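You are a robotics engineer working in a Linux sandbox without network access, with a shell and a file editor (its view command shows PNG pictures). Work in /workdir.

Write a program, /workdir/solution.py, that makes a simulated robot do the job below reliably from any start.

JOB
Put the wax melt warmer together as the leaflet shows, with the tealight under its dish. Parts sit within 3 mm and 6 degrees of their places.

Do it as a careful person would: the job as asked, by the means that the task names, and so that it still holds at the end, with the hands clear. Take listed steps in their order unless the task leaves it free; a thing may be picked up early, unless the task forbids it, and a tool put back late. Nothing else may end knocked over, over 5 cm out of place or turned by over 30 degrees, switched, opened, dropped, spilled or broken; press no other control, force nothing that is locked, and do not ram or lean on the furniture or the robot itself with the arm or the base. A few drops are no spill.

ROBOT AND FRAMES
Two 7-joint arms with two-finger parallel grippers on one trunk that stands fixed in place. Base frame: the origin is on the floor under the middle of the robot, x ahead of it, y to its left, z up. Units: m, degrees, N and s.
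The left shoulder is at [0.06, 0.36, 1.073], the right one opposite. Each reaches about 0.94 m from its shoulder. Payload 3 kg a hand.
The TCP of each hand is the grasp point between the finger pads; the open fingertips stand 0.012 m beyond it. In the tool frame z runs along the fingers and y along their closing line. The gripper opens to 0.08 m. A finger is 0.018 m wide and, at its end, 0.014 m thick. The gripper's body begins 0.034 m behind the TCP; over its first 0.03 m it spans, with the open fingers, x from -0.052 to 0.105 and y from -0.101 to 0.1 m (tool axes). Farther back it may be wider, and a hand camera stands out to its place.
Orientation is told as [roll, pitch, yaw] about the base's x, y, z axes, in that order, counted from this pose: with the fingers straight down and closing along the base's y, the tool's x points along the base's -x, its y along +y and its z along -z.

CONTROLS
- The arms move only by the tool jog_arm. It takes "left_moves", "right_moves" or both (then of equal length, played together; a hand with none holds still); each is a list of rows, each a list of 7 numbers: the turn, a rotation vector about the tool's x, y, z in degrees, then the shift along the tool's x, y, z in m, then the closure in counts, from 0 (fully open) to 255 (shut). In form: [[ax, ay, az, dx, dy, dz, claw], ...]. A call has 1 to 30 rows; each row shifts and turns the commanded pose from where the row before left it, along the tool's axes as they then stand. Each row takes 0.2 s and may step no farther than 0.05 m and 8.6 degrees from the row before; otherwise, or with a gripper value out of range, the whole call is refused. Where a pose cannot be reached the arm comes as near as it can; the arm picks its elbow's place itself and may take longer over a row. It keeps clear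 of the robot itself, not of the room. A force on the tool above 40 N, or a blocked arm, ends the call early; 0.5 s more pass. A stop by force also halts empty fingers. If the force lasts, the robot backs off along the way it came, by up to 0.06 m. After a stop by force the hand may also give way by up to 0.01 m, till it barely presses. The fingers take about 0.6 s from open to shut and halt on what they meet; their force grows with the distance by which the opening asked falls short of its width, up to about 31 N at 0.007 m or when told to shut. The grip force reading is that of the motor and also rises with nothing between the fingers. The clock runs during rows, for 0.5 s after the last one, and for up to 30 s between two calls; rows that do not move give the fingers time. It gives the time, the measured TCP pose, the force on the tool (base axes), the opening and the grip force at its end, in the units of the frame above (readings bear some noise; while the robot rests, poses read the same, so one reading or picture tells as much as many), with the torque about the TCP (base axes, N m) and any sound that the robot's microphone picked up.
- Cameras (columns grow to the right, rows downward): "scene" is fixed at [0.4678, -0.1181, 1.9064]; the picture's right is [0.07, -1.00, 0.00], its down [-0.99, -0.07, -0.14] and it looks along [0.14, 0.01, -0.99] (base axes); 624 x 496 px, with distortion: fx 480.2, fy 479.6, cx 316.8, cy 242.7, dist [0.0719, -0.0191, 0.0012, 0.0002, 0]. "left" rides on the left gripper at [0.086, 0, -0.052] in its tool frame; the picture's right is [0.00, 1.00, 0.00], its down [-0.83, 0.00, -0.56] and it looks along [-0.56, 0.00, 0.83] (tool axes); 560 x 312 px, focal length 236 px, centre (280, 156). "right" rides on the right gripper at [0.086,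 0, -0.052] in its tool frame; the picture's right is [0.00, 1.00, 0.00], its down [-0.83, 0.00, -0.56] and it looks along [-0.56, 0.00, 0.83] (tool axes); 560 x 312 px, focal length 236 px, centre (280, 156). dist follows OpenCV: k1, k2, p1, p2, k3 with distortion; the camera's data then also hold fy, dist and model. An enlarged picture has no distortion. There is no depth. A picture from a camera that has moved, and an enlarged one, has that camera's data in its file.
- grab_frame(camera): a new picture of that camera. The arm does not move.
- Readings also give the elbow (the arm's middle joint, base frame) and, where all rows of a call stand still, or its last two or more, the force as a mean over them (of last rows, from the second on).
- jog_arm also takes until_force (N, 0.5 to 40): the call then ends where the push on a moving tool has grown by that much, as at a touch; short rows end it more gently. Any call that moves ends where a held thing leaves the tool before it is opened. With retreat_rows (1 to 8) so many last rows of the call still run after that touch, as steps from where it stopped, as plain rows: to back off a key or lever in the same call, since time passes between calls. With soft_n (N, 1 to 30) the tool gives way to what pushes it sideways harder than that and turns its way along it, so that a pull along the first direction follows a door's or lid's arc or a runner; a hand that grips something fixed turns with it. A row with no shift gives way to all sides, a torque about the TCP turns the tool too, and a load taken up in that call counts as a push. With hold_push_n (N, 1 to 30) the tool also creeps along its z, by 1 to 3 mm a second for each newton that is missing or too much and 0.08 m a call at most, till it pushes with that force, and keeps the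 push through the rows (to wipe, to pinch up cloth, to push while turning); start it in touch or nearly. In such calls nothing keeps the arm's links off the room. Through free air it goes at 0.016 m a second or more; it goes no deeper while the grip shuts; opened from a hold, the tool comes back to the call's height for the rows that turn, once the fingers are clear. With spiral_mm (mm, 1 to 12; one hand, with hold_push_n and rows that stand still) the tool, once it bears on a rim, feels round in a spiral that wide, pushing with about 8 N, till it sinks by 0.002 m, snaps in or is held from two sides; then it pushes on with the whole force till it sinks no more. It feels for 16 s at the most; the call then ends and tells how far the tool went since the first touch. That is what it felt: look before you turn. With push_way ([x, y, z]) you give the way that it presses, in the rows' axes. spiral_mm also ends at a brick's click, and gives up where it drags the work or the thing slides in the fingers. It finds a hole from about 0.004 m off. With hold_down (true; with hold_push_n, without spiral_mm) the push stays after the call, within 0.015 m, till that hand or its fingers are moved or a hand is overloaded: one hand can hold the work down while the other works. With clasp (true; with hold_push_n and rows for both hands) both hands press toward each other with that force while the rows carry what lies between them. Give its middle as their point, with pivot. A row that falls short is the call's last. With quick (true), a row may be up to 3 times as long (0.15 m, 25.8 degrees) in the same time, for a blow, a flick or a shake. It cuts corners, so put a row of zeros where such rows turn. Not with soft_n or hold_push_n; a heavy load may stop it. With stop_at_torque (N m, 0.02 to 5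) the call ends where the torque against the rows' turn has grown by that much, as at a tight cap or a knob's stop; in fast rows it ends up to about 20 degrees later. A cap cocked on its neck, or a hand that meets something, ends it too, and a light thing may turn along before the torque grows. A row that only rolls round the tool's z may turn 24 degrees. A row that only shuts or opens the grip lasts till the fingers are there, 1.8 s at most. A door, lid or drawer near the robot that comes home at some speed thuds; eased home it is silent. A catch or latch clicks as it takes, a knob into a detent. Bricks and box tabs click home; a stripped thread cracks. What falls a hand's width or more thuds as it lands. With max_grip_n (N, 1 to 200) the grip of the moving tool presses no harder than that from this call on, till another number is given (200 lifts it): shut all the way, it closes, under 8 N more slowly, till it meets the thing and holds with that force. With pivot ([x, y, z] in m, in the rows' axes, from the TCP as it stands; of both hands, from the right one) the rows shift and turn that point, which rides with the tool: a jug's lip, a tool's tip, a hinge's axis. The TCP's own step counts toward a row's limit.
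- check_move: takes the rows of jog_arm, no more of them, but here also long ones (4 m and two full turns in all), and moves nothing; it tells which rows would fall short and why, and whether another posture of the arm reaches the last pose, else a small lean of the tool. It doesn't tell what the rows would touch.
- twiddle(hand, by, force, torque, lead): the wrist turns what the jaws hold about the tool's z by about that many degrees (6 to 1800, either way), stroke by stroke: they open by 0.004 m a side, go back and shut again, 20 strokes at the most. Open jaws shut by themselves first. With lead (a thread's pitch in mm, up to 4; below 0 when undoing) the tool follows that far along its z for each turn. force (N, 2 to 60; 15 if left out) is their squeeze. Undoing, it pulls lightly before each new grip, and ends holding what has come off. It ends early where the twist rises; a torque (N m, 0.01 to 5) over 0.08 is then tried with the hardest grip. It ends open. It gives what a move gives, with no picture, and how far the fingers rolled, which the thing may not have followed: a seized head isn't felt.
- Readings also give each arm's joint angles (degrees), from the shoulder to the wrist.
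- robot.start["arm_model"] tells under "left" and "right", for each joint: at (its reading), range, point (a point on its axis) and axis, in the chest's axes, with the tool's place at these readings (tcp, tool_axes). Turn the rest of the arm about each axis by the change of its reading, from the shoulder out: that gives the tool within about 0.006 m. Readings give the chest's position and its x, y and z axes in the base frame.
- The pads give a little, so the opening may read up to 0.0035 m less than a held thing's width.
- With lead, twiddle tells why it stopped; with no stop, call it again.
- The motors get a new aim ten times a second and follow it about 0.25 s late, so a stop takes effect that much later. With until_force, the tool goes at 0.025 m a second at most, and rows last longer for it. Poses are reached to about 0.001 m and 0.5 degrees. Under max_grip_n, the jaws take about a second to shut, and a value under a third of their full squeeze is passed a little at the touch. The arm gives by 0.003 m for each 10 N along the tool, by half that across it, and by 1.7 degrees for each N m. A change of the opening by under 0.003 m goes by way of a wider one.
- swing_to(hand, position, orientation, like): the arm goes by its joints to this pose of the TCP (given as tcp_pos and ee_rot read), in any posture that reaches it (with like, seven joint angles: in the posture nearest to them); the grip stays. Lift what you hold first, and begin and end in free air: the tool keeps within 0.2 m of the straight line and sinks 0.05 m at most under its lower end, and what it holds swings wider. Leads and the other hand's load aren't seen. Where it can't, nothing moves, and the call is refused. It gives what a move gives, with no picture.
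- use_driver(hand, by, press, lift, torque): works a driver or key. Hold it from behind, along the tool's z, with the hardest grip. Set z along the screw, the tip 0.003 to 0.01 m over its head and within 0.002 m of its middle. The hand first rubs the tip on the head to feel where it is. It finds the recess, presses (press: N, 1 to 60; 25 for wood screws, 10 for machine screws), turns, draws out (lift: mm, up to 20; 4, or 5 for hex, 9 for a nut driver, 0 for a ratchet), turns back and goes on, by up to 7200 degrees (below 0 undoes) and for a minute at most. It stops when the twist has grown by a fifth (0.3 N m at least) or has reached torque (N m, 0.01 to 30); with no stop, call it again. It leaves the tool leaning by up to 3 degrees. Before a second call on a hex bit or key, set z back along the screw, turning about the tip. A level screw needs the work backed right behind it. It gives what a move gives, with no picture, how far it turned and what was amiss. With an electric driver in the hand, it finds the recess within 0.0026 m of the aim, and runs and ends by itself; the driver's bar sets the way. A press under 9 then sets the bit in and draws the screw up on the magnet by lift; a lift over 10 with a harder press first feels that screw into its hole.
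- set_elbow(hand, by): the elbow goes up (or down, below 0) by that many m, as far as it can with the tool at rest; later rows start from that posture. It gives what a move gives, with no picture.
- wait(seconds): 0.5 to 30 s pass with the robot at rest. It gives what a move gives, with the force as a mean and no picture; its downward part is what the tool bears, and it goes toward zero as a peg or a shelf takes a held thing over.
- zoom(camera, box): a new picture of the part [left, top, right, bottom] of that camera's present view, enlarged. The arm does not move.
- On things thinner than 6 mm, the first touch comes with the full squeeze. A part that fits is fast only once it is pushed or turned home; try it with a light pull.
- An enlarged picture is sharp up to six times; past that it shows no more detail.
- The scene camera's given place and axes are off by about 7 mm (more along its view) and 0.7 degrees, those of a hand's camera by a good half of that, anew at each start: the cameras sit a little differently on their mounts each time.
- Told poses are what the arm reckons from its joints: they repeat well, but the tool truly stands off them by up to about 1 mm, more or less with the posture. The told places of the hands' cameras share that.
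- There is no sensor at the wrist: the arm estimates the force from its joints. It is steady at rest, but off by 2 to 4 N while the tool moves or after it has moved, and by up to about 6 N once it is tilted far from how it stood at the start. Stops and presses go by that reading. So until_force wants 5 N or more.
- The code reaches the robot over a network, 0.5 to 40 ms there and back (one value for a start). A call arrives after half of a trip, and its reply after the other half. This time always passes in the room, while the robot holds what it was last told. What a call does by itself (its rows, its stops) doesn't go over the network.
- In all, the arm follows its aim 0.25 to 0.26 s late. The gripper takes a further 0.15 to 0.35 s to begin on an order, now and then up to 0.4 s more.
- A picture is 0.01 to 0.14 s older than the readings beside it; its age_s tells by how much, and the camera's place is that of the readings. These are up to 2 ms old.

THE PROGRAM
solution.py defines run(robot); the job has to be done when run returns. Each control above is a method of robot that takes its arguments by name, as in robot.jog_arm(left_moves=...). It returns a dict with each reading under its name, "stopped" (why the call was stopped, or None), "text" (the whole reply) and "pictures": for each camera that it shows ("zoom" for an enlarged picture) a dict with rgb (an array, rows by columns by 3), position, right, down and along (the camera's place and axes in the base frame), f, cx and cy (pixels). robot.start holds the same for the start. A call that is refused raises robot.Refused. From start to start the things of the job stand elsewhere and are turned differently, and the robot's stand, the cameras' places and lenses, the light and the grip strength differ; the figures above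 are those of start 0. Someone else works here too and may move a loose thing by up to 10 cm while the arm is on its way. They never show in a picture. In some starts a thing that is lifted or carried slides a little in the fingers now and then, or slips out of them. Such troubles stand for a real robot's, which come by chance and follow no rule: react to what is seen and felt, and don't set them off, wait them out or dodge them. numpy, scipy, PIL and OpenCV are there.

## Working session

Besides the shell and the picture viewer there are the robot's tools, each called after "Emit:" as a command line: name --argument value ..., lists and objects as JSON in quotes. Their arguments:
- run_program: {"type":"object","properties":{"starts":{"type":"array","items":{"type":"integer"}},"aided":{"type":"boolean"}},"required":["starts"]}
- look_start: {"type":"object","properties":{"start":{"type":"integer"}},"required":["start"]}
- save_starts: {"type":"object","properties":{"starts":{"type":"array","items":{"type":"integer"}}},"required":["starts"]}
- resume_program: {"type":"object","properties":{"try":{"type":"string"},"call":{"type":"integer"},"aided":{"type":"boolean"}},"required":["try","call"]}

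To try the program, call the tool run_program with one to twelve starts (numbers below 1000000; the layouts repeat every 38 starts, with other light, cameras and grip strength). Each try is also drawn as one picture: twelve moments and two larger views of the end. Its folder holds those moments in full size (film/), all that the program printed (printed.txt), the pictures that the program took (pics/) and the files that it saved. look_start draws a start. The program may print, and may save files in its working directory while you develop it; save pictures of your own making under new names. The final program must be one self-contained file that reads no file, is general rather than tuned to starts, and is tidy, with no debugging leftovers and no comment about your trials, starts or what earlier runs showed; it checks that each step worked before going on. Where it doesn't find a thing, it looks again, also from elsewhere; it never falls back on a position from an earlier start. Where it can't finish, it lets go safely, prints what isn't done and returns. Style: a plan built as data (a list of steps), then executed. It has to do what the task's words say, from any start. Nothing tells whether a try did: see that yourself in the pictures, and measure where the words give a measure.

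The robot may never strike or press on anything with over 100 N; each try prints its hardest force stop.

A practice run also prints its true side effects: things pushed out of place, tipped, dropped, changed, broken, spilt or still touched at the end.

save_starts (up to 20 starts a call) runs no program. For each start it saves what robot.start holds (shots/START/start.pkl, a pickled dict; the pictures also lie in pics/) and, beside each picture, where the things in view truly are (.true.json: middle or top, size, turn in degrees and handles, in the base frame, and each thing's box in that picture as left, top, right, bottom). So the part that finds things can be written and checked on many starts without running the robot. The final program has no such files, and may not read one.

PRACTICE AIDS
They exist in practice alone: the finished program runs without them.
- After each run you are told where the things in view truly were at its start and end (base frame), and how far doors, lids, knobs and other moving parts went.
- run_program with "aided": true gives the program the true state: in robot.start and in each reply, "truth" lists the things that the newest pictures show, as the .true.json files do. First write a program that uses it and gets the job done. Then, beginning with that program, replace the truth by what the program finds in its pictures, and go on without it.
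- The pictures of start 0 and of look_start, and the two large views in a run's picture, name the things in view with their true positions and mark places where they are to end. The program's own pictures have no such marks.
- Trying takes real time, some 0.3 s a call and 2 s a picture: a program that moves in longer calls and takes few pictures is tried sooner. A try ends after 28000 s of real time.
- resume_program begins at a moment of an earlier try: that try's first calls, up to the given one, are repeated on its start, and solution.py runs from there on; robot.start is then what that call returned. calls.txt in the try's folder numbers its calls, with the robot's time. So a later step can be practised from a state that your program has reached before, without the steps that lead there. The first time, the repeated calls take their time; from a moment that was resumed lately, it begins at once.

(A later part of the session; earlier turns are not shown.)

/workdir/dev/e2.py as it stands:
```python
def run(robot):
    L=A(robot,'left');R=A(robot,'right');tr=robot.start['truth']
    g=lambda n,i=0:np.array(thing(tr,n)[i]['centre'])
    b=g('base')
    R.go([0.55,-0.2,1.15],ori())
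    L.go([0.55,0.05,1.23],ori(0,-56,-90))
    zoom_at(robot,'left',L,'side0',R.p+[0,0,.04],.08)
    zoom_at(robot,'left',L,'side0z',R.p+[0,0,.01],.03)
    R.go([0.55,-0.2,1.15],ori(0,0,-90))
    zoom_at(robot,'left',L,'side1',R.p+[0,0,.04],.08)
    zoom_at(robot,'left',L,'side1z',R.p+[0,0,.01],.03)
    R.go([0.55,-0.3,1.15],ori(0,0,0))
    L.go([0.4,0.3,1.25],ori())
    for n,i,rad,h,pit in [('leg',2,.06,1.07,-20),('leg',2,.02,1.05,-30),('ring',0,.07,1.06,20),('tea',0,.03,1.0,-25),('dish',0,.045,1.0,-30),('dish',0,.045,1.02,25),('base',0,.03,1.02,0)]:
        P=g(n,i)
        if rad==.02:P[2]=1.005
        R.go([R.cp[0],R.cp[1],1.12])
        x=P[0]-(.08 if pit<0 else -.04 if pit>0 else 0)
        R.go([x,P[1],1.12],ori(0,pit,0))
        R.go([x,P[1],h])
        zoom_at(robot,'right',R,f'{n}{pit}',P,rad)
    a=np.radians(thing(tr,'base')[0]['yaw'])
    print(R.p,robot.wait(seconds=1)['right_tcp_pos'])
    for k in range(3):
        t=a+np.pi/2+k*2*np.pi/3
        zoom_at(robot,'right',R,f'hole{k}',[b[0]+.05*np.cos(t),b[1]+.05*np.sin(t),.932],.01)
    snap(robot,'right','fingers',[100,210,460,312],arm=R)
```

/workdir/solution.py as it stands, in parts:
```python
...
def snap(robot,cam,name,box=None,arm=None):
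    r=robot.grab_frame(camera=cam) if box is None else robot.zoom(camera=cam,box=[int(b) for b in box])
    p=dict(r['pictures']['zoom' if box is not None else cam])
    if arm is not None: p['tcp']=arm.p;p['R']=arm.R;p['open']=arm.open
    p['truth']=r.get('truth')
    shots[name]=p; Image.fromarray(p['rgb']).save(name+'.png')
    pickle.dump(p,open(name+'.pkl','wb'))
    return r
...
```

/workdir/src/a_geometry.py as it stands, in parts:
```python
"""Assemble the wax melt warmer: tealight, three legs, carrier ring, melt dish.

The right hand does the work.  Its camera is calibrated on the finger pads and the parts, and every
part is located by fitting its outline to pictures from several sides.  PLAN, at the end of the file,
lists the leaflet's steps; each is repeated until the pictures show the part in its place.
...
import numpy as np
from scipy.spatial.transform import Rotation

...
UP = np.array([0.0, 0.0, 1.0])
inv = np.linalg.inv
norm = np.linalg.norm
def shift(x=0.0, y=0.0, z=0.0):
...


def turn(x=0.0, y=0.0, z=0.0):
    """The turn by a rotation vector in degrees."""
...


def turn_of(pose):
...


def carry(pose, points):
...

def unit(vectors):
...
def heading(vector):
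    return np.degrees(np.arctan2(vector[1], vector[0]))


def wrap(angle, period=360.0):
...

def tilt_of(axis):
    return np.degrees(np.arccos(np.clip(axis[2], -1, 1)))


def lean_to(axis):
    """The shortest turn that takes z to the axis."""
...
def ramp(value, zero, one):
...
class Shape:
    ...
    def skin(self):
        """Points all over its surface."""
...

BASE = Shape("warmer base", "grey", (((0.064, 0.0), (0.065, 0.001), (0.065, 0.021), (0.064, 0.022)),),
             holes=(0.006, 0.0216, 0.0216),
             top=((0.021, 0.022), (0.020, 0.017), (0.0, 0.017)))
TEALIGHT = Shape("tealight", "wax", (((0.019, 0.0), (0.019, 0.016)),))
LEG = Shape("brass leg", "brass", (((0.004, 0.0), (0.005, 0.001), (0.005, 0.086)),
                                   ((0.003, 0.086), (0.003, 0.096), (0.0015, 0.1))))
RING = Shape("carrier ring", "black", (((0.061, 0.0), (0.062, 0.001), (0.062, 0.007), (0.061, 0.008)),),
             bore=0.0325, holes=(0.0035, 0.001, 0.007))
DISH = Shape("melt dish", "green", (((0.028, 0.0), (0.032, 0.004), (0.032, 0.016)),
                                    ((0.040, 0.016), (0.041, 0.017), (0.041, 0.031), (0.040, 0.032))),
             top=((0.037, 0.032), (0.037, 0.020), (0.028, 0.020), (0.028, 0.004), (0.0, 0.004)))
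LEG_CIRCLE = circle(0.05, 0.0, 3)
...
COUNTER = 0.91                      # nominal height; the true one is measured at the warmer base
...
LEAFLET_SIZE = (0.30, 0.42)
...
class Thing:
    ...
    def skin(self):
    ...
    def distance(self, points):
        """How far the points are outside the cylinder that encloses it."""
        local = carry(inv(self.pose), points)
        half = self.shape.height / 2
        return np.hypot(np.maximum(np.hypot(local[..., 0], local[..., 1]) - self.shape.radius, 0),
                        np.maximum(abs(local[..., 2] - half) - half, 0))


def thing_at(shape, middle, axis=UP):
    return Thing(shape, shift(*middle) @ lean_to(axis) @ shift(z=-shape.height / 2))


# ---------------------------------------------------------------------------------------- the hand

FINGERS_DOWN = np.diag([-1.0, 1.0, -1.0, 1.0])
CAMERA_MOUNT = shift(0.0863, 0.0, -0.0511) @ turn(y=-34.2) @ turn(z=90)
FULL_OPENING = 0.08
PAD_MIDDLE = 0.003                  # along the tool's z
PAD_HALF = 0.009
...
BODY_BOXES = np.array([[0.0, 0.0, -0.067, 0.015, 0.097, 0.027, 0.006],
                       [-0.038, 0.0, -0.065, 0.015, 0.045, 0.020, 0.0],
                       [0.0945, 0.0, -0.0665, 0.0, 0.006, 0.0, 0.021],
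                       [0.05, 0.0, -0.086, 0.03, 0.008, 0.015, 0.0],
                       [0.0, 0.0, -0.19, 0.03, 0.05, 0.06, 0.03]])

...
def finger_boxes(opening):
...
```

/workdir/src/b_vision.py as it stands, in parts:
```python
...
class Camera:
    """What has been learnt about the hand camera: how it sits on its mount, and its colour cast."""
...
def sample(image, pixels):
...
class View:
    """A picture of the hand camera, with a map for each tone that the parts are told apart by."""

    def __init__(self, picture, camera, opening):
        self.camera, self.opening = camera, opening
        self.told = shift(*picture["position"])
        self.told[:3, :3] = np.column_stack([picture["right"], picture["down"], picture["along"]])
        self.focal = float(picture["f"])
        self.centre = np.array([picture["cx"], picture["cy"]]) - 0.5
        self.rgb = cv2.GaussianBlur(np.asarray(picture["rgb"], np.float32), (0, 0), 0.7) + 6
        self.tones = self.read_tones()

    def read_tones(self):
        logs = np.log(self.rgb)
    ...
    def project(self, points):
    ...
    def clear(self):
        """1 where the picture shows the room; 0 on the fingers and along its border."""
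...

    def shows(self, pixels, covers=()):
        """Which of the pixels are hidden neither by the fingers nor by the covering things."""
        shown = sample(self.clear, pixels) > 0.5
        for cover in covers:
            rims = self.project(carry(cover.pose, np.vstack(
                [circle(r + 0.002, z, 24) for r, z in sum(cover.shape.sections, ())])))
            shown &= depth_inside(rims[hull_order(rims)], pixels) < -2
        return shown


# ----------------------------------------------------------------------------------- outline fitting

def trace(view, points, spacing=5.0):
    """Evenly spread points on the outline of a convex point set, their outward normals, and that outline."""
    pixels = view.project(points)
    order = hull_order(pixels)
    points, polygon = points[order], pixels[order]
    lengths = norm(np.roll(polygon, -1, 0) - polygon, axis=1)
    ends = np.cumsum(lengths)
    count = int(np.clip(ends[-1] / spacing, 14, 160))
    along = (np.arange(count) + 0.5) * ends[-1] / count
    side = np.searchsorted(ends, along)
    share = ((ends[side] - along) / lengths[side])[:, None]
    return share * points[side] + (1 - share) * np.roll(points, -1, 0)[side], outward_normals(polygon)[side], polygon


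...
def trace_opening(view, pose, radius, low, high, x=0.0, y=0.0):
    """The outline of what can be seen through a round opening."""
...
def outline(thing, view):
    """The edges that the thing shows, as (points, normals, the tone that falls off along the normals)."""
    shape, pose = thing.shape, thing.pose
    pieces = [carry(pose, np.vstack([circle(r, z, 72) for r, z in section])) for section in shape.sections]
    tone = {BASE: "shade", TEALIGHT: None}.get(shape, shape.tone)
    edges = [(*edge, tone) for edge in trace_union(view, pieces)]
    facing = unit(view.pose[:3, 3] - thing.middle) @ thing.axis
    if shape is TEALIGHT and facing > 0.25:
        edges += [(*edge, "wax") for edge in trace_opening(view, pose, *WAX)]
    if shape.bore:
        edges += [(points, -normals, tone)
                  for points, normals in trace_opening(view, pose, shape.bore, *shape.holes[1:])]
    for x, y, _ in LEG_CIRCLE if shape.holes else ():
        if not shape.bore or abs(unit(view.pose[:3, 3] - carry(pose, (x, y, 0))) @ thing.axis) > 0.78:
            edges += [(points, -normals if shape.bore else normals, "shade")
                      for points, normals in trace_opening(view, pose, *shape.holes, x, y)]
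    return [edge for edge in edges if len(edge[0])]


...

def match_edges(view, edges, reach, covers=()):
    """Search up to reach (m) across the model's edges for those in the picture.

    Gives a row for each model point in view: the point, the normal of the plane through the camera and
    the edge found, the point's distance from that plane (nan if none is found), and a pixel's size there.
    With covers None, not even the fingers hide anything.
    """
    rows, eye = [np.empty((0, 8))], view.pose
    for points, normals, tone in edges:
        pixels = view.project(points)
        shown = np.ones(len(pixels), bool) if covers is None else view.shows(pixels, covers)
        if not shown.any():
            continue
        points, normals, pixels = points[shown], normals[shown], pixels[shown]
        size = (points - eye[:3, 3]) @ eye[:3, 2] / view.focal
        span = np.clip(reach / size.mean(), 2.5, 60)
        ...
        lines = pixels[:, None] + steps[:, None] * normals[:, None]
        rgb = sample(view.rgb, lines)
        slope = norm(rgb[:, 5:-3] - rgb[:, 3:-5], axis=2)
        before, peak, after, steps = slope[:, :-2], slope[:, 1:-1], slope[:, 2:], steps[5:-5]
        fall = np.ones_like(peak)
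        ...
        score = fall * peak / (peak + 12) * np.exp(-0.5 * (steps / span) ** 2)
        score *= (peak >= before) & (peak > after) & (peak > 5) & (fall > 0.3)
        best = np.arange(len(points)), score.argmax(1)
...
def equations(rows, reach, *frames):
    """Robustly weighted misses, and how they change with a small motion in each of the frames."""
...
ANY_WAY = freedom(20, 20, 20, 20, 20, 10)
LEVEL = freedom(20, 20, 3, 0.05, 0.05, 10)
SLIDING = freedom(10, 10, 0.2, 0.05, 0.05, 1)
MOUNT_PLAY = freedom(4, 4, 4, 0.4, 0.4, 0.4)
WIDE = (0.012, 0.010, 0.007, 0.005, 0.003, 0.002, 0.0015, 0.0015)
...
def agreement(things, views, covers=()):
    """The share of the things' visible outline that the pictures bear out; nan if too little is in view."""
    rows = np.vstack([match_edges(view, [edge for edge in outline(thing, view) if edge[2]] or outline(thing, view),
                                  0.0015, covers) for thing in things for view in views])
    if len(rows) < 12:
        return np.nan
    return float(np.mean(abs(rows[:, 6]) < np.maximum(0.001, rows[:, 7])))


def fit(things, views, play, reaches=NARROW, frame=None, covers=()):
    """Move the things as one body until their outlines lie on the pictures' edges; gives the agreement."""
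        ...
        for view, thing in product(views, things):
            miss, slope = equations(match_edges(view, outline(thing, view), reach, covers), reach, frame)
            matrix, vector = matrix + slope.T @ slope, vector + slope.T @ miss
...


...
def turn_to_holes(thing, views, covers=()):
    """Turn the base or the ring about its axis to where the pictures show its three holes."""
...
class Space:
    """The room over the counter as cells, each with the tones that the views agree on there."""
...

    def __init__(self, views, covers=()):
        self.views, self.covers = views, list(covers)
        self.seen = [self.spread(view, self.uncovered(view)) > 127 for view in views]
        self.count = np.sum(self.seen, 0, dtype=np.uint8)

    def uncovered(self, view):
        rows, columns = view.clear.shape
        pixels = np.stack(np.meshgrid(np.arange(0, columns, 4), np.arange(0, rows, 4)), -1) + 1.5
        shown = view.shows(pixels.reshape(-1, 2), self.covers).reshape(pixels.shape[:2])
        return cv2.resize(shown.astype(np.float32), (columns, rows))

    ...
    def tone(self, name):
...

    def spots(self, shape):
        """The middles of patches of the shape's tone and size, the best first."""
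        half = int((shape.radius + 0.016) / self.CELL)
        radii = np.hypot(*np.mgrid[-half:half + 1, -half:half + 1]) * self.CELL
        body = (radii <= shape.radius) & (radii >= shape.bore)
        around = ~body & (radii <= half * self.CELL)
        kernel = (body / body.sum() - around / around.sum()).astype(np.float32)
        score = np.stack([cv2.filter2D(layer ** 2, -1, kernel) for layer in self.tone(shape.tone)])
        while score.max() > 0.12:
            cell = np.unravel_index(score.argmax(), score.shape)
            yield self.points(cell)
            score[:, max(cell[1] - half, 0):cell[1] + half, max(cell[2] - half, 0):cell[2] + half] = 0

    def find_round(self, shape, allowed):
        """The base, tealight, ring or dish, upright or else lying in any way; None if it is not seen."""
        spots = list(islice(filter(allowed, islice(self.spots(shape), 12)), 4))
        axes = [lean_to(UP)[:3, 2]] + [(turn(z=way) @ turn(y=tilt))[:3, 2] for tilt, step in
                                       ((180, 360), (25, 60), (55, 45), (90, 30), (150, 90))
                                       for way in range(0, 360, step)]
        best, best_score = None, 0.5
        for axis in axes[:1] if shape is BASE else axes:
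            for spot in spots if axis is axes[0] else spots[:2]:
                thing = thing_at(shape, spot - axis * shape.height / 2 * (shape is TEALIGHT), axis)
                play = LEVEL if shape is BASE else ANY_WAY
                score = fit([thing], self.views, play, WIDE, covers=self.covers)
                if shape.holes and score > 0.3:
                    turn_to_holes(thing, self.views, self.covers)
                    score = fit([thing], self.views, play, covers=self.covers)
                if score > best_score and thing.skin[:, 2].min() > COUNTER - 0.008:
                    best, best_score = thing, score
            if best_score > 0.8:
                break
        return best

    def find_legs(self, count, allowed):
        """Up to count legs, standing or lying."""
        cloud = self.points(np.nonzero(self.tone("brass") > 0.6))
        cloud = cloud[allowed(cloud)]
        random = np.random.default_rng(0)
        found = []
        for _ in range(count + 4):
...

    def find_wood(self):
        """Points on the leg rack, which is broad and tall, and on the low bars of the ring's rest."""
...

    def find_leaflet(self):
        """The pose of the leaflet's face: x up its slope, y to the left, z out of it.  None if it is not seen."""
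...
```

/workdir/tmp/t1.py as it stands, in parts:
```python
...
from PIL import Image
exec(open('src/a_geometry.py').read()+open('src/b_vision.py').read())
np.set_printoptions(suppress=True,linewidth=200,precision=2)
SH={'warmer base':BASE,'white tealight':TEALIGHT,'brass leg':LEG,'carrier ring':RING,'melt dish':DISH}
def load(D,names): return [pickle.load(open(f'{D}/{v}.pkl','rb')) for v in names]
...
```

View /workdir/runs/006_start2/film.png

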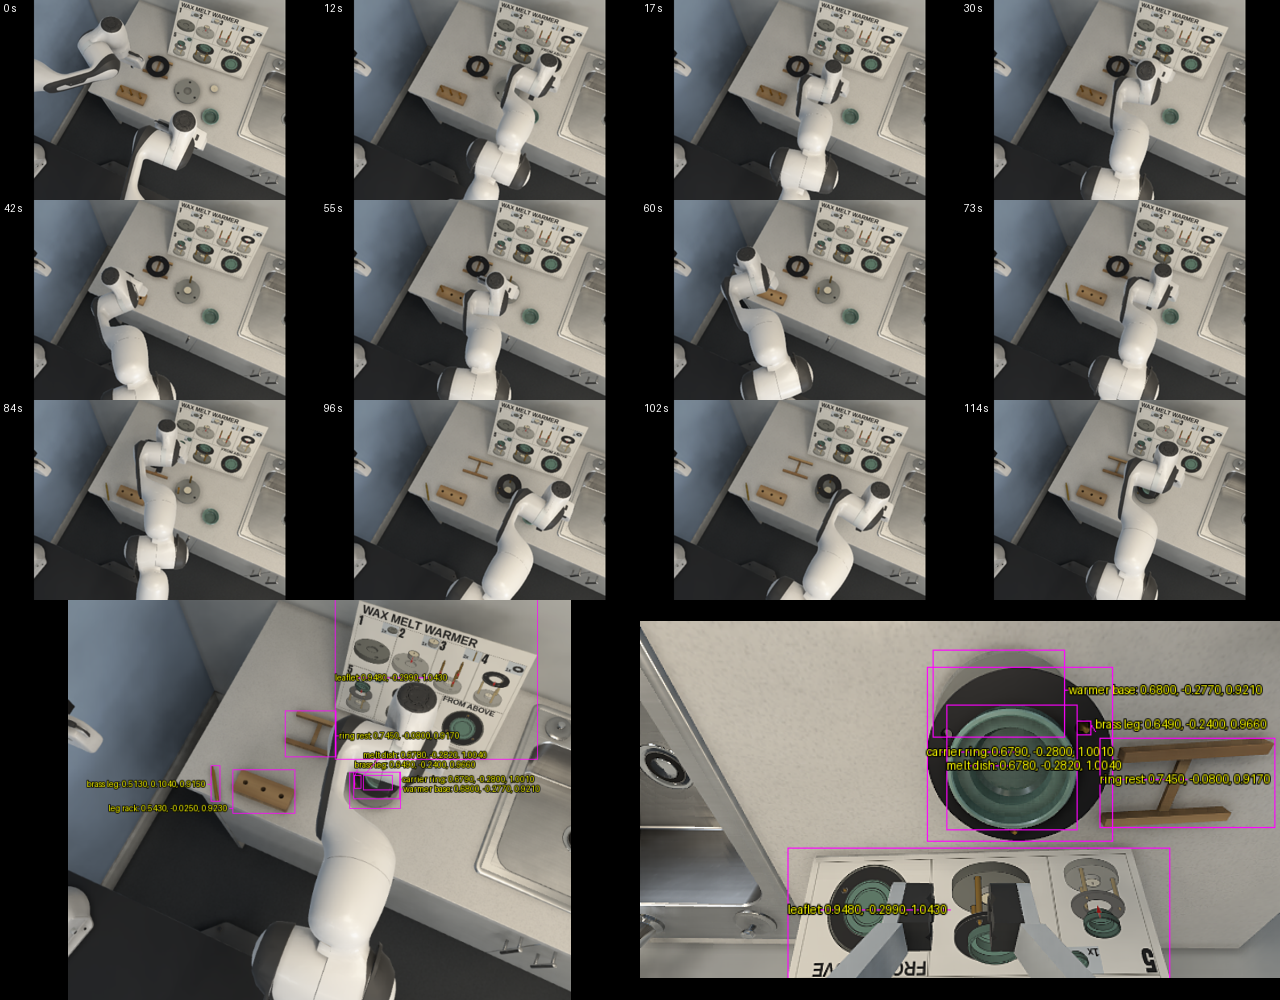

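```bash
cd /workdir && python - <<'E'
import re
a=open('src/a_geometry.py').read()
a=a.replace('''                        np.maximum(abs(local[..., 2] - half) - half, 0))
''','''                        np.maximum(abs(local[..., 2] - half) - half, 0))

    def hides(self, eye, points, margin=0.001):
        """Which of the points lie behind it or in it, seen from the eye."""
        eye = carry(inv(self.pose), eye)
        rays = carry(inv(self.pose), points) - eye + 1e-9
        faces = np.array([[-margin], [self.shape.height + margin]])
        enter, leave = np.sort(np.clip((faces - eye[2]) / rays[:, 2], 0, 1), 0)
        nearest = np.clip(-rays[:, :2] @ eye[:2] / (rays[:, :2] ** 2).sum(1), enter, leave)
        radii = norm(eye[:2] + np.stack([enter, leave, nearest])[..., None] * rays[:, :2], axis=2)
        return (leave > enter) & (radii[2] < self.shape.radius + margin) & (radii.max(0) > self.shape.bore - margin)
''')
a=a.replace('''def tilt_of(axis):
    return np.degrees(np.arccos(np.clip(axis[2], -1, 1)))
''','''def tilt_of(axis):
    return np.degrees(np.arccos(np.clip(axis[..., 2], -1, 1)))
''').replace("np.arctan2(vector[1], vector[0])","np.arctan2(vector[..., 1], vector[..., 0])")
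open('src/a_geometry.py','w').write(a)

b=open('src/b_vision.py').read()
b=b.replace('''    def __init__(self, picture, camera, opening):
        self.camera, self.opening = camera, opening
''','''    def __init__(self, picture, camera, opening, held=None):
        self.camera, self.opening, self.held = camera, opening, held
''')
b=b.replace('''        self.tones = self.read_tones()
''','''        self.tones = self.read_tones()
        self.greenness = 3 * (self.rgb[..., 1:2] - self.rgb[..., :1] / np.exp(camera.cast[0]))
''')
i=b.index('    def shows(self, pixels');j=b.index('# ----------------------------------------------------------------------------------- outline')
b=b[:i]+'''    def shows(self, points, covers=(), owner=None):
        """Which of the owner's points are hidden neither by the hand and its load nor by the covering things."""
        shown = sample(self.clear, self.project(points)) > 0.5
        for cover in (*covers, self.held):
            if cover is not None and cover is not owner:
                shown &= ~cover.hides(self.pose[:3, 3], points)
        return shown


'''+b[j:]
b=b.replace("def match_edges(view, edges, reach, covers=()):","def match_edges(view, edges, reach, covers=(), owner=None):")
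b=b.replace("view.shows(pixels, covers)\n        if not","view.shows(points, covers, owner)\n        if not")
b=b.replace('''        rgb = sample(view.rgb, lines)
        slope = norm(rgb[:, 5:-3] - rgb[:, 3:-5], axis=2)
''','''        colours = sample(view.greenness if tone == "green" else view.rgb, lines)
        slope = norm(colours[:, 5:-3] - colours[:, 3:-5], axis=2)
''').replace("(peak > 5)","(peak > 3)")
b=b.replace("0.0015, covers) for thing in things","0.0015, covers, thing) for thing in things")
b=b.replace("equations(match_edges(view, outline(thing, view), reach, covers), reach, frame)","equations(match_edges(view, outline(thing, view), reach, covers, thing), reach, frame)")
b=b.replace('''        pixels = view.project(points)
        shade = np.where(view.shows(pixels, covers), sample(view.tones["shade"], pixels), np.nan)
        shade = -shade if shape.bore else shade
        score += np.nan_to_num(np.clip(shade - np.maximum(np.roll(shade, 10), np.roll(shade, -10)), 0, 2))
''','''        shade = np.where(view.shows(points, covers, thing), sample(view.tones["shade"], view.project(points)), np.nan)
        for level in (shade, -shade) if shape.bore else (shade,):
            score += np.nan_to_num(np.clip(level - np.maximum(np.roll(level, 10), np.roll(level, -10)), 0, 2))
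''')
b=b.replace('''    for x, y, _ in LEG_CIRCLE if shape.holes else ():
        if not shape.bore or abs(unit(view.pose[:3, 3] - carry(pose, (x, y, 0))) @ thing.axis) > 0.78:
            edges += [(points, -normals if shape.bore else normals, "shade")
                      for points, normals in trace_opening(view, pose, *shape.holes, x, y)]
''','''    for x, y, _ in LEG_CIRCLE if shape.holes else ():
        radius, low, high = shape.holes
        through = shape.bore and unit(view.pose[:3, 3] - carry(pose, (x, y, 0))) @ thing.axis > 0.78
        edges += [(points, -normals if through else normals, "shade")
                  for points, normals in trace_opening(view, pose, radius, low if through else high, high, x, y)]
''')
b=b.replace('''        pixels = np.stack(np.meshgrid(np.arange(0, columns, 4), np.arange(0, rows, 4)), -1) + 1.5
        shown = view.shows(pixels.reshape(-1, 2), self.covers).reshape(pixels.shape[:2])
''','''        pixels = np.stack(np.meshgrid(np.arange(0, columns, 4), np.arange(0, rows, 4)), -1) + 1.5
        shown = view.shows(view.pose[:3, 3] + view.rays(pixels.reshape(-1, 2))).reshape(pixels.shape[:2])
''')
b=b.replace('''    def __init__(self, views, covers=()):
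        self.views, self.covers = views, list(covers)
''','''    def __init__(self, views):
        self.views = views
''').replace("    def uncovered(self, view):","    @staticmethod\n    def uncovered(view):")
i=b.index('    def spots(self');j=b.index('    def find_wood')
b=b[:i]+'''    def spots(self, shape):
        """The middles of patches of the shape's tone and size, the best first."""
        half = int((shape.radius + 0.016) / self.CELL)
        radii = np.hypot(*np.mgrid[-half:half + 1, -half:half + 1]) * self.CELL
        body = (radii <= shape.radius) & (radii >= shape.bore)
        around = ~body & (radii <= half * self.CELL)
        kernel = (body / body.sum() - around / around.sum()).astype(np.float32)
        score = np.stack([cv2.filter2D(layer ** 2, -1, kernel) for layer in self.tone(shape.tone)])
        if shape is BASE:
            score[abs(self.ZS - COUNTER - BASE.height / 2) > 0.004] = 0
        while score.max() > 0.12:
            cell = np.unravel_index(score.argmax(), score.shape)
            yield self.points(cell)
            score[:, max(cell[1] - half, 0):cell[1] + half, max(cell[2] - half, 0):cell[2] + half] = 0

    def find_round(self, shape, allowed, covers=()):
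        """The base, tealight, ring or dish, upright or else lying in any way; None if it is not seen."""
        spots = list(islice(filter(allowed, islice(self.spots(shape), 12)), 4))
        leaning = [(turn(z=way) @ turn(y=tilt))[:3, 2] for tilt, step in ((180, 360), (25, 60), (55, 45), (90, 30))
                   for way in range(0, 360, step) if shape is not BASE]
        best, best_score = None, 0.4
        for spot, axis in [*product(spots, [UP]), *product(spots[:2], leaning)]:
            thing = thing_at(shape, spot - axis * shape.height / 2 * (shape is TEALIGHT), axis)
            play = LEVEL if shape is BASE else ANY_WAY
            score = fit([thing], self.views, play, WIDE, covers=covers)
            if shape is RING and thing.axis[2] < 0:
                thing = flipped(thing)
            if shape.holes:
                turn_to_holes(thing, self.views, covers)
                score = fit([thing], self.views, play, covers=covers)
            if score > best_score and thing.skin[:, 2].min() > COUNTER - 0.008:
                best, best_score = thing, score
            if best_score > 0.7:
                break
        return best

    def find_legs(self, count, allowed, covers=()):
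        """Up to count legs, standing or lying."""
        cloud = self.points(np.nonzero(self.tone("brass") > 0.6))
        cloud = cloud[allowed(cloud)]
        random = np.random.default_rng(0)
        found = []
        for _ in range(count + 3):
            if len(cloud) < 15:
                break
            starts, ends = cloud[random.integers(len(cloud), size=(2, 300))]
            offsets = cloud - (starts + ends)[:, None] / 2
            along = (offsets * unit(ends - starts)[:, None]).sum(2)
            near = ((offsets ** 2).sum(2) - along ** 2 < 0.006 ** 2) & (abs(along) < 0.06)
            on_rod = near[near.sum(1).argmax()]
            rod, cloud = cloud[on_rod], cloud[~on_rod]
            axis = np.linalg.svd(rod - rod.mean(0), full_matrices=False)[2][0]
            axis = axis if axis[2] > 0 else -axis
            along = (rod - rod.mean(0)) @ axis
            tries = [thing_at(LEG, rod.mean(0) + axis * middle, axis)
                     for middle in (along.max() - LEG.height / 2, along.min() + LEG.height / 2)]
            scores = [fit([leg], self.views, ANY_WAY, WIDE, covers=covers) for leg in tries]
            score, leg = max(scores), tries[int(np.argmax(scores))]
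            if score > 0.45 and all(other.distance(leg.middle) > 0.003 for _, other in found):
                found.append((score, leg))
                cloud = cloud[leg.distance(cloud) > 0.006]
        return [leg for _, leg in sorted(found, key=lambda pair: -pair[0])[:count]]

'''+b[j:]
b=b.replace('''pictures bear out; nan if too little is in view."""''','''pictures bear out."""''').replace('''    if len(rows) < 12:
        return np.nan
    return float(np.mean(abs(rows[:, 6]) < np.maximum(0.001, rows[:, 7])))
''','''    return np.sum(abs(rows[:, 6]) < np.maximum(0.001, rows[:, 7])) / max(len(rows), 20)
''')
open('src/b_vision.py','w').write(b)
a=open('src/a_geometry.py').read()
a=a.replace('''

# ---------------------------------------------------------------------------------------- the hand''','''

def flipped(thing):
    return thing_at(thing.shape, thing.middle, -thing.axis)


# ---------------------------------------------------------------------------------------- the hand''')
a=a.replace('''                       [0.0, 0.0, -0.19, 0.03, 0.05, 0.06, 0.03]])''','''                       [0.0, 0.0, -0.19, 0.02, 0.03, 0.06, 0.035]])''')
open('src/a_geometry.py','w').write(a)
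E
cat > src/c_motion.py <<'E'

# ------------------------------------------------------------------------------------------ the arm

SHOULDER = np.array([0.06, -0.36, 1.073])
UPPER_ARM, FOREARM, WRIST_OFFSET, HAND_LENGTH = 0.327, 0.393, 0.088, 0.207
LONGEST_STRETCH = 0.708             # from the shoulder to the wrist
YAW_MIDDLE, YAW_PLAY = 44.0, 150.0  # the hand's turn, counted from the arm's heading
STEEPEST_TILT = 56.0
TOUCH = 8.0                         # N


class Setback(Exception):
    """A step did not go as planned; the room has to be looked at again."""


def raised(pose, height):
    return shift(z=height) @ pose


def wrist_of(tools):
    """The points of the arm's last joint and of the one before it."""
    axis = tools[..., :3, 2]
    last = tools[..., :3, 3] - HAND_LENGTH * axis
    back = SHOULDER - last
    return last, last + WRIST_OFFSET * unit(back - axis * (back * axis).sum(-1, keepdims=True))


def stretch_of(tools):
    return norm(wrist_of(tools)[1] - SHOULDER, axis=-1)


def yaw_of(tools):
    """The hand's turn about its own axis, unwrapped to the range of the last joint."""
    yaw = np.degrees(np.arctan2(-tools[..., 1, 0] - tools[..., 0, 1], tools[..., 1, 1] - tools[..., 0, 0]))
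    middle = heading(tools[..., :3, 3] - SHOULDER) + YAW_MIDDLE
    return middle + wrap(yaw - middle)


def strain(tools):
    """How awkward poses of the tool are for the right arm; inf where it cannot take them."""
    yaw = yaw_of(tools) - heading(tools[..., :3, 3] - SHOULDER)
    tilt, stretch = tilt_of(-tools[..., :3, 2]), stretch_of(tools)
    possible = (stretch < LONGEST_STRETCH) & (abs(yaw - YAW_MIDDLE) < YAW_PLAY) & (tilt < STEEPEST_TILT)
    return np.where(possible, (tilt / 40) ** 2 + (yaw / 130) ** 2 + 0.6 * ramp(stretch, 0.685, 0.71), np.inf)


def within_reach(tool):
    """The pose, drawn toward the shoulder as far as it needs."""
    toward = unit((SHOULDER - tool[:3, 3]) * [1, 1, 0])
    for _ in range(3):
        tool = shift(*toward * max(stretch_of(tool) - LONGEST_STRETCH, 0)) @ tool
    return tool


def sweep(start, end, step=0.045, turn_step=8.0):
    """Poses from start to end that set out and arrive gently; the hand's lean and turn change separately."""
    leans = np.array([turn_of(lean_to(-pose[:3, 2])) for pose in (start, end)])
    ends = np.column_stack([[start[:3, 3], end[:3, 3]], leans, [yaw_of(start), yaw_of(end)]])
    change = ends[1] - ends[0]
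    count = int(np.ceil(1.5 * max(norm(change[:3]) / step, norm(change[3:]) / turn_step))) + 1
    shares = np.linspace(0, 1, count + 1)[1:, None]
    return [shift(*row[:3]) @ turn(*row[3:6]) @ turn(z=row[6]) @ FINGERS_DOWN
            for row in ends[0] + shares ** 2 * (3 - 2 * shares) * change]


class Arm:
    """One arm, moved by steps that count from its measured pose."""

    def __init__(self, robot, side):
        self.robot, self.side, self.claw = robot, side, 0
        self.read(robot.start)

    def read(self, reply):
        roll, pitch, yaw = reply[f"{self.side}_ee_rot"]
        self.pose = shift(*reply[f"{self.side}_tcp_pos"]) @ turn(z=yaw) @ turn(y=pitch) @ turn(x=roll) @ FINGERS_DOWN
        self.opening = reply[f"{self.side}_opening"]

    def rows(self, poses):
        steps = [inv(before) @ after for before, after in zip([self.pose, *poses], poses)]
        return [[*map(float, turn_of(step)), *map(float, step[:3, 3]), self.claw] for step in steps]

    def follow(self, poses, **options):
        """Run through closely spaced poses; gives why the arm stopped early, or None."""
        rows = self.rows(poses)
        for first in range(0, len(rows), 30):
            reply = self.robot.jog_arm(**{f"{self.side}_moves": rows[first:first + 30]}, **options)
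            self.read(reply)
            if reply["stopped"]:
                return reply["stopped"]
        return None

    def go(self, poses):
        stopped = self.follow(poses)
        if stopped or norm(self.pose[:3, 3] - poses[-1][:3, 3]) > 0.02:
            raise Setback(stopped or "the arm fell short of a pose")

    def settle(self, goal, tip=(0.0, 0.0, 0.0)):
        """Go to a pose close by, until the given point of the tool frame is where it should be."""
        for _ in range(3):
            if norm(carry(goal, tip) - carry(self.pose, tip)) < 0.0004 and norm(turn_of(inv(goal) @ self.pose)) < 0.4:
                return
            self.go(sweep(self.pose, goal, 0.01, 4.0))

    def lower(self, depth, step=0.003):
        """Go straight down until the depth is reached or something is touched; gives why it stopped, or None."""
        depths = np.linspace(0, depth, int(np.ceil(abs(depth) / step)) + 1)[1:]
        return self.follow([raised(self.pose, -down) for down in depths], until_force=TOUCH)

    def open_to(self, width, **options):
        self.claw = int(np.clip(round(255 * (1 - width / FULL_OPENING)), 0, 255))
        self.follow([self.pose], **options)

    def rest(self):
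        self.read(self.robot.wait(seconds=0.5))

    def reaches(self, corners):
        """Whether the robot reckons that the tool gets through these poses, one after the other."""
        poses = [pose for start, end in zip([self.pose, *corners], corners) for pose in sweep(start, end, 0.3, 60.0)]
        rows = self.rows([within_reach(pose) for pose in poses])
        return "fall short" not in self.robot.check_move(**{f"{self.side}_moves": rows[:30]})["text"]


# ---------------------------------------------------------------------------------------- planning

def box_gap(boxes, points):
    if not len(points):
        return np.inf
    outside = np.maximum(abs(points[:, None] - boxes[:, :3]) - boxes[:, 3:6], 0)
    return (np.sqrt((outside ** 2).sum(2).min(0)) - boxes[:, 6]).min()


class Obstacles:
    """The counter and points on everything that stands on it."""

    def __init__(self, points, counter):
        self.points, self.counter, self.tree = points, counter, cKDTree(points)

    def near(self, middle, radius):
        return self.points[((self.points - middle) ** 2).sum(1) < radius ** 2]

    def gap_to_boxes(self, tool, boxes, radius):
        lowest = carry(tool, boxes[:, :3])[:, 2] - boxes[:, 3:6] @ abs(tool[2, :3]) - boxes[:, 6]
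        return min(lowest.min() - self.counter, box_gap(boxes, carry(inv(tool), self.near(tool[:3, 3], radius))))

    def finger_gap(self, tool, opening):
        return self.gap_to_boxes(tool, finger_boxes(opening), opening / 2 + 0.06)

    def arm_gap(self, tool):
        """The room round the gripper's body, its camera, the wrist and the forearm."""
        last, wrist = wrist_of(tool)
        along = unit(SHOULDER - wrist)
        stretch = min(norm(SHOULDER - wrist), LONGEST_STRETCH)
        bend = np.arccos((FOREARM ** 2 + stretch ** 2 - UPPER_ARM ** 2) / (2 * FOREARM * stretch))
        forearm = along * np.cos(bend) + unit(UP - along * along[2]) * np.sin(bend)
        across = 0.05 * unit(np.cross(tool[:3, 2], wrist - last))
        joints = wrist + np.array([across, -across, 0 * forearm, 0.07 * forearm, 0.14 * forearm, 0.21 * forearm])
        arm = min(self.tree.query(joints, distance_upper_bound=0.1)[0].min(), joints[:, 2].min() - self.counter)
        return min(arm - 0.06, self.gap_to_boxes(tool, BODY_BOXES, 0.19))

    def thing_gap(self, thing):
        points = self.near(thing.middle, np.hypot(thing.shape.radius, thing.shape.height / 2) + 0.05)
        return thing.distance(points).min(initial=0.05)

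    def free(self, tool, openings, load, margin):
        """Whether the hand and its load, a thing in the tool frame, keep the margin."""
        if load:
            carried = Thing(load.shape, tool @ load.pose)
            if min(self.thing_gap(carried), carried.skin[:, 2].min() - self.counter) < margin:
                return False
        return all(self.finger_gap(tool, opening) > margin for opening in openings) and self.arm_gap(tool) > margin

    def tightness(self, tool, opening):
        """How narrow the way straight down to a pose is; inf where the hand does not fit."""
        fingers = arm = np.inf
        for height in (0.0, 0.02, 0.05):
            fingers = min(fingers, self.finger_gap(raised(tool, height), opening))
            if fingers < -0.0003:
                return np.inf
            arm = min(arm, self.arm_gap(raised(tool, height)))
            if arm < 0.006:
                return np.inf
        return 0.6 * ramp(fingers, 0.005, 0.0) + ramp(arm, 0.018, 0.006)

    def route(self, start, goal, openings, load):
        """The lowest clear way, as three runs of poses: up, across and down."""
        pace = (0.022, 6.0) if load else (0.042, 8.0)
        for level, bow in product(np.arange(min(start[2, 3], goal[2, 3]), 1.3, 0.008), (0.0, 0.025, 0.05)):
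            first, last = (within_reach(raised(pose, max(level - pose[2, 3], 0))) for pose in (start, goal))
            if bow > (0.4 * norm(last[:3, 3] - first[:3, 3]) if load else 0):
                continue
            if all(self.free(pose, openings, load, 0.012) for pose in crossing(first, last, bow, (0.02, 8.0))):
                return ([within_reach(pose) for pose in sweep(start, first, 0.6 * pace[0])],
                        list(crossing(first, last, bow, pace))[1:],
                        [within_reach(pose) for pose in sweep(last, goal, 0.6 * pace[0])])
        raise Setback("there is no clear way for the hand")

    def viewpoint(self, target, side, elevation, distance, opening, load):
        """A clear pose from which the camera sees the target about as asked, a little over the picture's middle."""
        ahead = heading(target - SHOULDER)
        for further, lower, inward in sorted(product(range(7), range(4), range(3)), key=sum):
            camera = (shift(*target) @ turn(z=ahead + side * (1 - inward / 4)) @ turn(y=90 + elevation - 7 * lower)
                      @ shift(z=-distance - 0.03 * further) @ turn(y=-20 if load else -7) @ turn(z=90))
            tool = camera @ inv(CAMERA_MOUNT)
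            if np.isfinite(strain(tool)) and self.free(tool, [opening], load, 0.025):
                return tool
        raise Setback("there is no clear place to look from")


def crossing(first, last, bow, pace):
    """Poses from first to last on a line that is bowed away from the counter's front edge."""
    yield first
    length = max(norm(last[:3, 3] - first[:3, 3]), 1e-6)
    for pose in sweep(first, last, *pace):
        yield within_reach(shift(x=bow * np.sin(np.pi * norm(pose[:3, 3] - first[:3, 3]) / length)) @ pose)


@dataclass(frozen=True)
class Hold:
    """How a kind of part is held and put in."""
    width: float            # between the pads
    room: float             # by which the fingers open beyond that
    offset: float           # of the grip from the part's axis
    heights: tuple          # of the grip on the part, the best first
    bites: tuple            # how far the fingertips go past the grip, the best first
    most_tilt: float        # of the fingers against the part's axis
    squeeze: float          # N
    spin: int               # the part may be put in at any multiple of this angle
    depth: float            # how far it sinks into its seat


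HOLDS = {TEALIGHT: Hold(0.038, 0.014, 0.0, (0.012,), (0.005,), 48, 15, 15, 0.006),
         LEG: Hold(0.010, 0.014, 0.0, (0.076, 0.062), (0.013, 0.004), 56, 200, 15, 0.016),
         RING: Hold(0.0305, 0.012, 0.0468, (0.004,), (0.007, 0.004), 40, 200, 120, 0.014),
         DISH: Hold(0.005, 0.014, 0.0385, (0.027,), (0.0055,), 32, 200, 15, 0.022)}
HOVER = 0.04                        # over a grip
ENTRY = 0.012                       # over the mouth of a seat


def grips_on(part):
    """Tool poses that hold the part, and what each costs."""
    hold = HOLDS[part.shape]
    frame = shift(*part.pose[:3, 3]) @ turn(z=heading(part.axis)) @ turn(y=tilt_of(part.axis))
    spins = np.array([turn(z=spin) for spin in range(0, 360, 10 if hold.offset else 15)])
    tilts = np.array([turn(y=tilt) for tilt in np.arange(-hold.most_tilt, hold.most_tilt + 1, 8.0)])
    poses, costs = [], []
    for (rank, height), side in product(enumerate(hold.heights), {hold.offset, -hold.offset}):
        tools = (frame @ spins[:, None] @ shift(y=side, z=height) @ FINGERS_DOWN @ tilts).reshape(-1, 4, 4)
        tools = tools[tilt_of(-tools[:, :3, 2]) < STEEPEST_TILT]
        down = -tools[:, 2, :3]
        corner = np.column_stack([np.clip(2 * down[:, 0], -1, 1), np.zeros(len(tools)), np.ones(len(tools))])
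        for grade, bite in enumerate(hold.bites):
            out = np.maximum(PAD_HALF * (abs(down[:, 0]) + down[:, 2]) - bite, 0) / (corner * down).sum(1)
            contact = UP * PAD_MIDDLE + corner * out[:, None]
            moved = tools.copy()
            moved[:, :3, 3] -= (tools[:, :3, :3] @ contact[..., None])[..., 0]
            poses.append(moved)
            costs.append(0.4 * rank + 0.3 * grade + 3 * abs(down[:, 1]) + strain(moved) / 2
                         + strain(raised(moved, HOVER)) / 2)
    return np.concatenate(poses), np.concatenate(costs)


def best_goal(shape, grasp, goals, obstacles, bound=np.inf):
    """Of the goals, poses for a part held by the grasp, the easiest: (cost, index)."""
    hold = HOLDS[shape]
    tools = goals @ grasp
    costs = strain(tools) / 2 + strain(raised(tools, hold.depth + ENTRY)) / 2
    best = bound, None
    for index in np.argsort(costs):
        if costs[index] >= best[0]:
            break
        cost = costs[index] + obstacles.tightness(tools[index], hold.width + hold.room)
        if cost < best[0]:
            best = cost, index
    return best


def transfers(part, goals, obstacles, enough=12):
    """Ways to take the part to one of the goals, the best first, as (grasp in the part's frame, goal)."""
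    hold = HOLDS[part.shape]
    tools, costs = grips_on(part)
    tools, costs = tools[np.isfinite(costs)], costs[np.isfinite(costs)]
    grasps = inv(part.pose) @ tools
    least = costs + strain(raised(goals[:, None] @ grasps, hold.depth + ENTRY)).min(0)
    found = []
    for index in np.argsort(least)[:np.isfinite(least).sum()]:
        bound = min(way[0] for way in found) + 0.2 if found else np.inf
        if least[index] > bound or len(found) >= 10 * enough:
            break
        cost = costs[index] + obstacles.tightness(tools[index], hold.width + hold.room)
        if cost < bound:
            rest, goal = best_goal(part.shape, grasps[index], goals, obstacles, bound - cost)
            if goal is not None:
                found.append((cost + rest, grasps[index], goals[goal]))
    return [way[1:] for way in sorted(found, key=lambda way: way[0])[:enough]]

E
sed -i 's/^from scipy.spatial.transform import Rotation/from scipy.spatial import cKDTree\nfrom scipy.spatial.transform import Rotation/' src/a_geometry.py
cat > src/d_job.py <<'E'

# ----------------------------------------------------------------------------------------- the job

@dataclass(frozen=True)
class Seat:
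    """Where a part belongs: the middle of its foot in the frame of the warmer base."""
    shape: Shape
    foot: tuple


@dataclass(frozen=True)
class Step:
    """Fill so many of these seats."""
    words: str
    seats: tuple
    count: int = 1


# Where the counter is surveyed from: the point looked at, the camera's heading and elevation, its distance.
STATIONS = (((0.76, -0.32), 28, 56, 0.42), ((0.66, -0.22), 0, 70, 0.37),
            ((0.80, -0.21), 0, 44, 0.46), ((0.76, -0.12), -26, 56, 0.42))
FURTHER_STATIONS = (((0.66, 0.04), -10, 58, 0.38), ((0.68, 0.02), 40, 55, 0.40),
                    ((0.70, -0.46), -30, 58, 0.40), ((0.72, -0.46), 20, 58, 0.40))


class Workbench:
    """What is known about the things on the counter, and the looks that keep it up to date."""

    def __init__(self, robot):
        self.robot = robot
        self.arm = Arm(robot, "right")
        self.camera = Camera()
        self.random = np.random.default_rng(0)
        self.calibrated = False
        self.base = self.leaflet = self.wide_view = None
        self.seated, self.loose = {}, []
        self.wood = np.empty((0, 3))
        self.load = None            # the held part, in the tool frame

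    @property
    def warmer(self):
        return [self.base, *self.seated.values()] if self.base else []

    @property
    def things(self):
        return self.warmer + self.loose

    @property
    def counter(self):
        return self.base.pose[2, 3] if self.base else COUNTER

    def place_of(self, seat):
        return self.base.pose @ shift(*seat.foot)

    def obstacles(self, without=None):
        points = [self.wood] + [thing.skin for thing in self.things if thing is not without]
        if self.leaflet is not None:
            length, width = LEAFLET_SIZE
            face = np.mgrid[0:length:0.01, -width / 2 - 0.01:width / 2 + 0.015:0.01, 0.003:0.004].reshape(3, -1).T
            points.append(carry(self.leaflet, face))
        return Obstacles(np.vstack(points), self.counter)

    def before_leaflet(self, points):
        """Which points cannot belong to the pictures printed on the leaflet."""
        _, left, out = np.moveaxis(carry(inv(self.leaflet), points), -1, 0)
        return (out > 0.008) | (abs(left) > LEAFLET_SIZE[1] / 2 - 0.6 * out)

    def travel(self, goal, opening=FULL_OPENING):
        """Take the hand to a pose; an empty hand takes the opening once it is clear of everything."""
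        openings = [self.arm.opening] if self.load else [self.arm.opening, opening]
        up, across, down = self.obstacles().route(self.arm.pose, goal, openings, self.load)
        if abs(openings[-1] - openings[0]) > 0.002:
            self.arm.go(up + across)
            self.arm.open_to(opening)
            self.arm.go(down)
        else:
            self.arm.go(up + across + down)

    def look(self, things=()):
        """A picture from the hand at rest, enlarged to the things if any are given."""
        self.arm.rest()
        self.check_grip()
        held = self.load and Thing(self.load.shape, self.arm.pose @ self.load.pose)
        if not things:
            picture = self.robot.grab_frame(camera="right")["pictures"]["right"]
            self.wide_view = View(picture, self.camera, self.arm.opening, held)
            return self.wide_view
        lens = self.wide_view
        pixels = lens.project(carry(lens.tool @ inv(self.arm.pose), np.vstack([thing.skin for thing in things])))
        size = np.array(lens.clear.shape[::-1])
        half = size / 2 * np.clip(((np.ptp(pixels, axis=0) + 36) / size).max(), 0.25, 1)
        middle = np.clip((pixels.min(0) + pixels.max(0)) / 2, half, size - half)
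        box = [int(edge) for edge in np.r_[middle - half, middle + half]]
        return View(self.robot.zoom(camera="right", box=box)["pictures"]["zoom"], self.camera, self.arm.opening, held)

    def close_looks(self, things, sides, elevation):
        """Enlarged pictures of the things from several sides."""
        points = np.vstack([thing.skin for thing in things])
        middle = (points.min(0) + points.max(0)) / 2
        opening = self.arm.opening if self.load else FULL_OPENING
        views = []
        for side in sorted(sides, reverse=bool(yaw_of(self.arm.pose) > heading(middle - SHOULDER))):
            side += self.random.uniform(-8, 8)
            self.travel(self.obstacles().viewpoint(middle, side, elevation, 0.2, opening, self.load))
            views.append(self.look(things))
        return views

    def check_grip(self):
        if self.load and not -0.0035 < self.arm.opening - HOLDS[self.load.shape].width < 0.005:
            name, self.load = self.load.shape.name, None
            raise Setback(f"the fingers do not hold the {name}")

    def survey(self, seats, stations):
        """Look over the counter and find everything anew; of the seats, only the given ones can be filled."""
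        views = []
        for (x, y), way, elevation, distance in stations:
            camera = shift(x, y, COUNTER) @ turn(z=way) @ turn(y=90 + elevation) @ shift(z=-distance) @ turn(z=90)
            self.travel(within_reach(camera @ inv(CAMERA_MOUNT)))
            views.append(self.look())
        if not self.calibrated:
            self.camera.offset = np.zeros(6)
            calibrate(self.camera, views, reaches=WIDE)
        space = Space(views)
        leaflet = space.find_leaflet()
        if leaflet is None:
            raise Setback("the leaflet is not to be seen")
        self.leaflet = leaflet
        base = space.find_round(BASE, self.before_leaflet)
        if base is None:
            raise Setback("the warmer base is not to be seen")
        self.base, self.seated, self.loose = base, {}, []
        for shape in (DISH, RING, TEALIGHT):
            self.loose += filter(None, [space.find_round(shape, self.before_leaflet, self.things)])
        self.loose += space.find_legs(3, self.before_leaflet, self.things)
        self.wood = space.find_wood()
        if not self.calibrated:
            self.calibrate(views)
        self.inspect(seats)

    def calibrate(self, far_views):
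        """Refine the camera's mount on the base and the ring, seen from far and near."""
        near_views = self.close_looks([self.base], (-55, 0, 55), 55)
        sightings = [(Thing(thing.shape, thing.pose), far_views) for thing in self.things if thing.shape.holes]
        fit([self.base], near_views, LEVEL, WIDE)
        calibrate(self.camera, far_views, [*sightings, (self.base, near_views)], WIDE)
        if min(agreement([self.base], [view], self.loose) for view in near_views) < 0.5:
            raise Setback("the pictures of the warmer base do not agree")
        self.calibrated = True
        for thing in self.loose:
            fit([thing], far_views, ANY_WAY, covers=self.things)
        self.wood = Space(far_views).find_wood()

    def inspect(self, seats):
        """Measure the warmer from close by and find out which of the seats hold their parts."""
        parts = {seat: Thing(seat.shape, self.place_of(seat)) for seat in seats}
        views = self.close_looks([self.base, *parts.values()], (-42, 42), 46)
        covers = self.things
        fit(self.warmer, views, LEVEL, WIDE, covers=covers)
        if min(agreement([self.base], [view], covers) for view in views) < 0.4:
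            raise Setback("the warmer base is not where it was seen")
        before, self.seated = self.seated, {}
        for seat in seats:
            part = Thing(seat.shape, self.place_of(seat))
            same = [thing for thing in covers if thing.shape is seat.shape and part.distance(thing.middle) < 0.005]
            score = fit([part], views, ANY_WAY, covers=[thing for thing in covers if thing not in same])
            if score > 0.45 and self.sits(part, seat):
                self.seated[seat] = part
                self.loose = [thing for thing in self.loose if thing not in same]
            elif seat in before:
                self.loose.append(before[seat])
        for seat in before.keys() - self.seated.keys():
            raise Setback(f"the {seat.shape.name} does not sit in its place")

    def sits(self, part, seat):
        proper = Thing(seat.shape, self.place_of(seat))
        return norm(part.middle - proper.middle) < 0.0028 and tilt_of(part.axis) < 5

    def examine(self, part):
        """Measure a loose part from close by, and which way round it lies."""
        views = self.close_looks([part], (-40, 40), 62 if part.shape is RING else 52)
        covers = [thing for thing in self.things if thing is not part]
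        ways = sorted([part, flipped(part)], key=lambda way: -way.axis[2])[:1 if part.shape is RING else 2]
        scores = [fit([way], views, ANY_WAY, WIDE, covers=covers) + 0.04 * way.axis[2] for way in ways]
        part.pose = ways[int(np.argmax(scores))].pose
        if part.shape.holes:
            turn_to_holes(part, views, covers)
        fit([part], views, ANY_WAY, covers=covers)
        if min(agreement([part], [view], covers) for view in views) < 0.4:
            raise Setback(f"the {part.shape.name} is not where it was seen")


class Fitter(Workbench):
    """Picks the parts up and puts them in."""

    def goals(self, seat):
        return np.array([self.place_of(seat) @ turn(z=spin) for spin in range(0, 360, HOLDS[seat.shape].spin)])

    def choose(self, part, goals):
        """The best (grasp, goal) for the part that the robot can reach, or None."""
        for grasp, goal in transfers(part, goals, self.obstacles(part)):
            if self.arm.reaches([part.pose @ grasp, raised(goal @ grasp, HOLDS[part.shape].depth + ENTRY)]):
                return grasp, goal
        return None

    def pick(self, part, grasp):
        hold, name = HOLDS[part.shape], part.shape.name
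        self.travel(raised(part.pose @ grasp, HOVER), hold.width + hold.room)
        for height in (HOVER, 0.0):
            view, seen = self.look(), part.middle
            if fit([part], [view], SLIDING, covers=self.things) < 0.3 or norm(part.middle - seen) > 0.005:
                raise Setback(f"the {name} is no longer where it was")
            if height:
                self.arm.settle(raised(part.pose @ grasp, height))
                self.arm.lower(height, 0.005)
                if self.arm.pose[2, 3] - (part.pose @ grasp)[2, 3] > 0.0035:
                    raise Setback(f"the fingers met something on their way to the {name}")
        self.arm.open_to(0.0, max_grip_n=hold.squeeze)
        self.arm.rest()
        if not -0.0035 < self.arm.opening - hold.width < 0.004:
            self.arm.open_to(hold.width + hold.room)
            raise Setback(f"the fingers did not close properly on the {name}")
        self.loose.remove(part)
        self.load = Thing(part.shape, inv(self.arm.pose) @ part.pose)

    def measure_load(self, view):
        """Find how the part lies in the fingers now."""
        if fit([view.held], [view], IN_HAND, WIDE, self.arm.pose) < 0.4:
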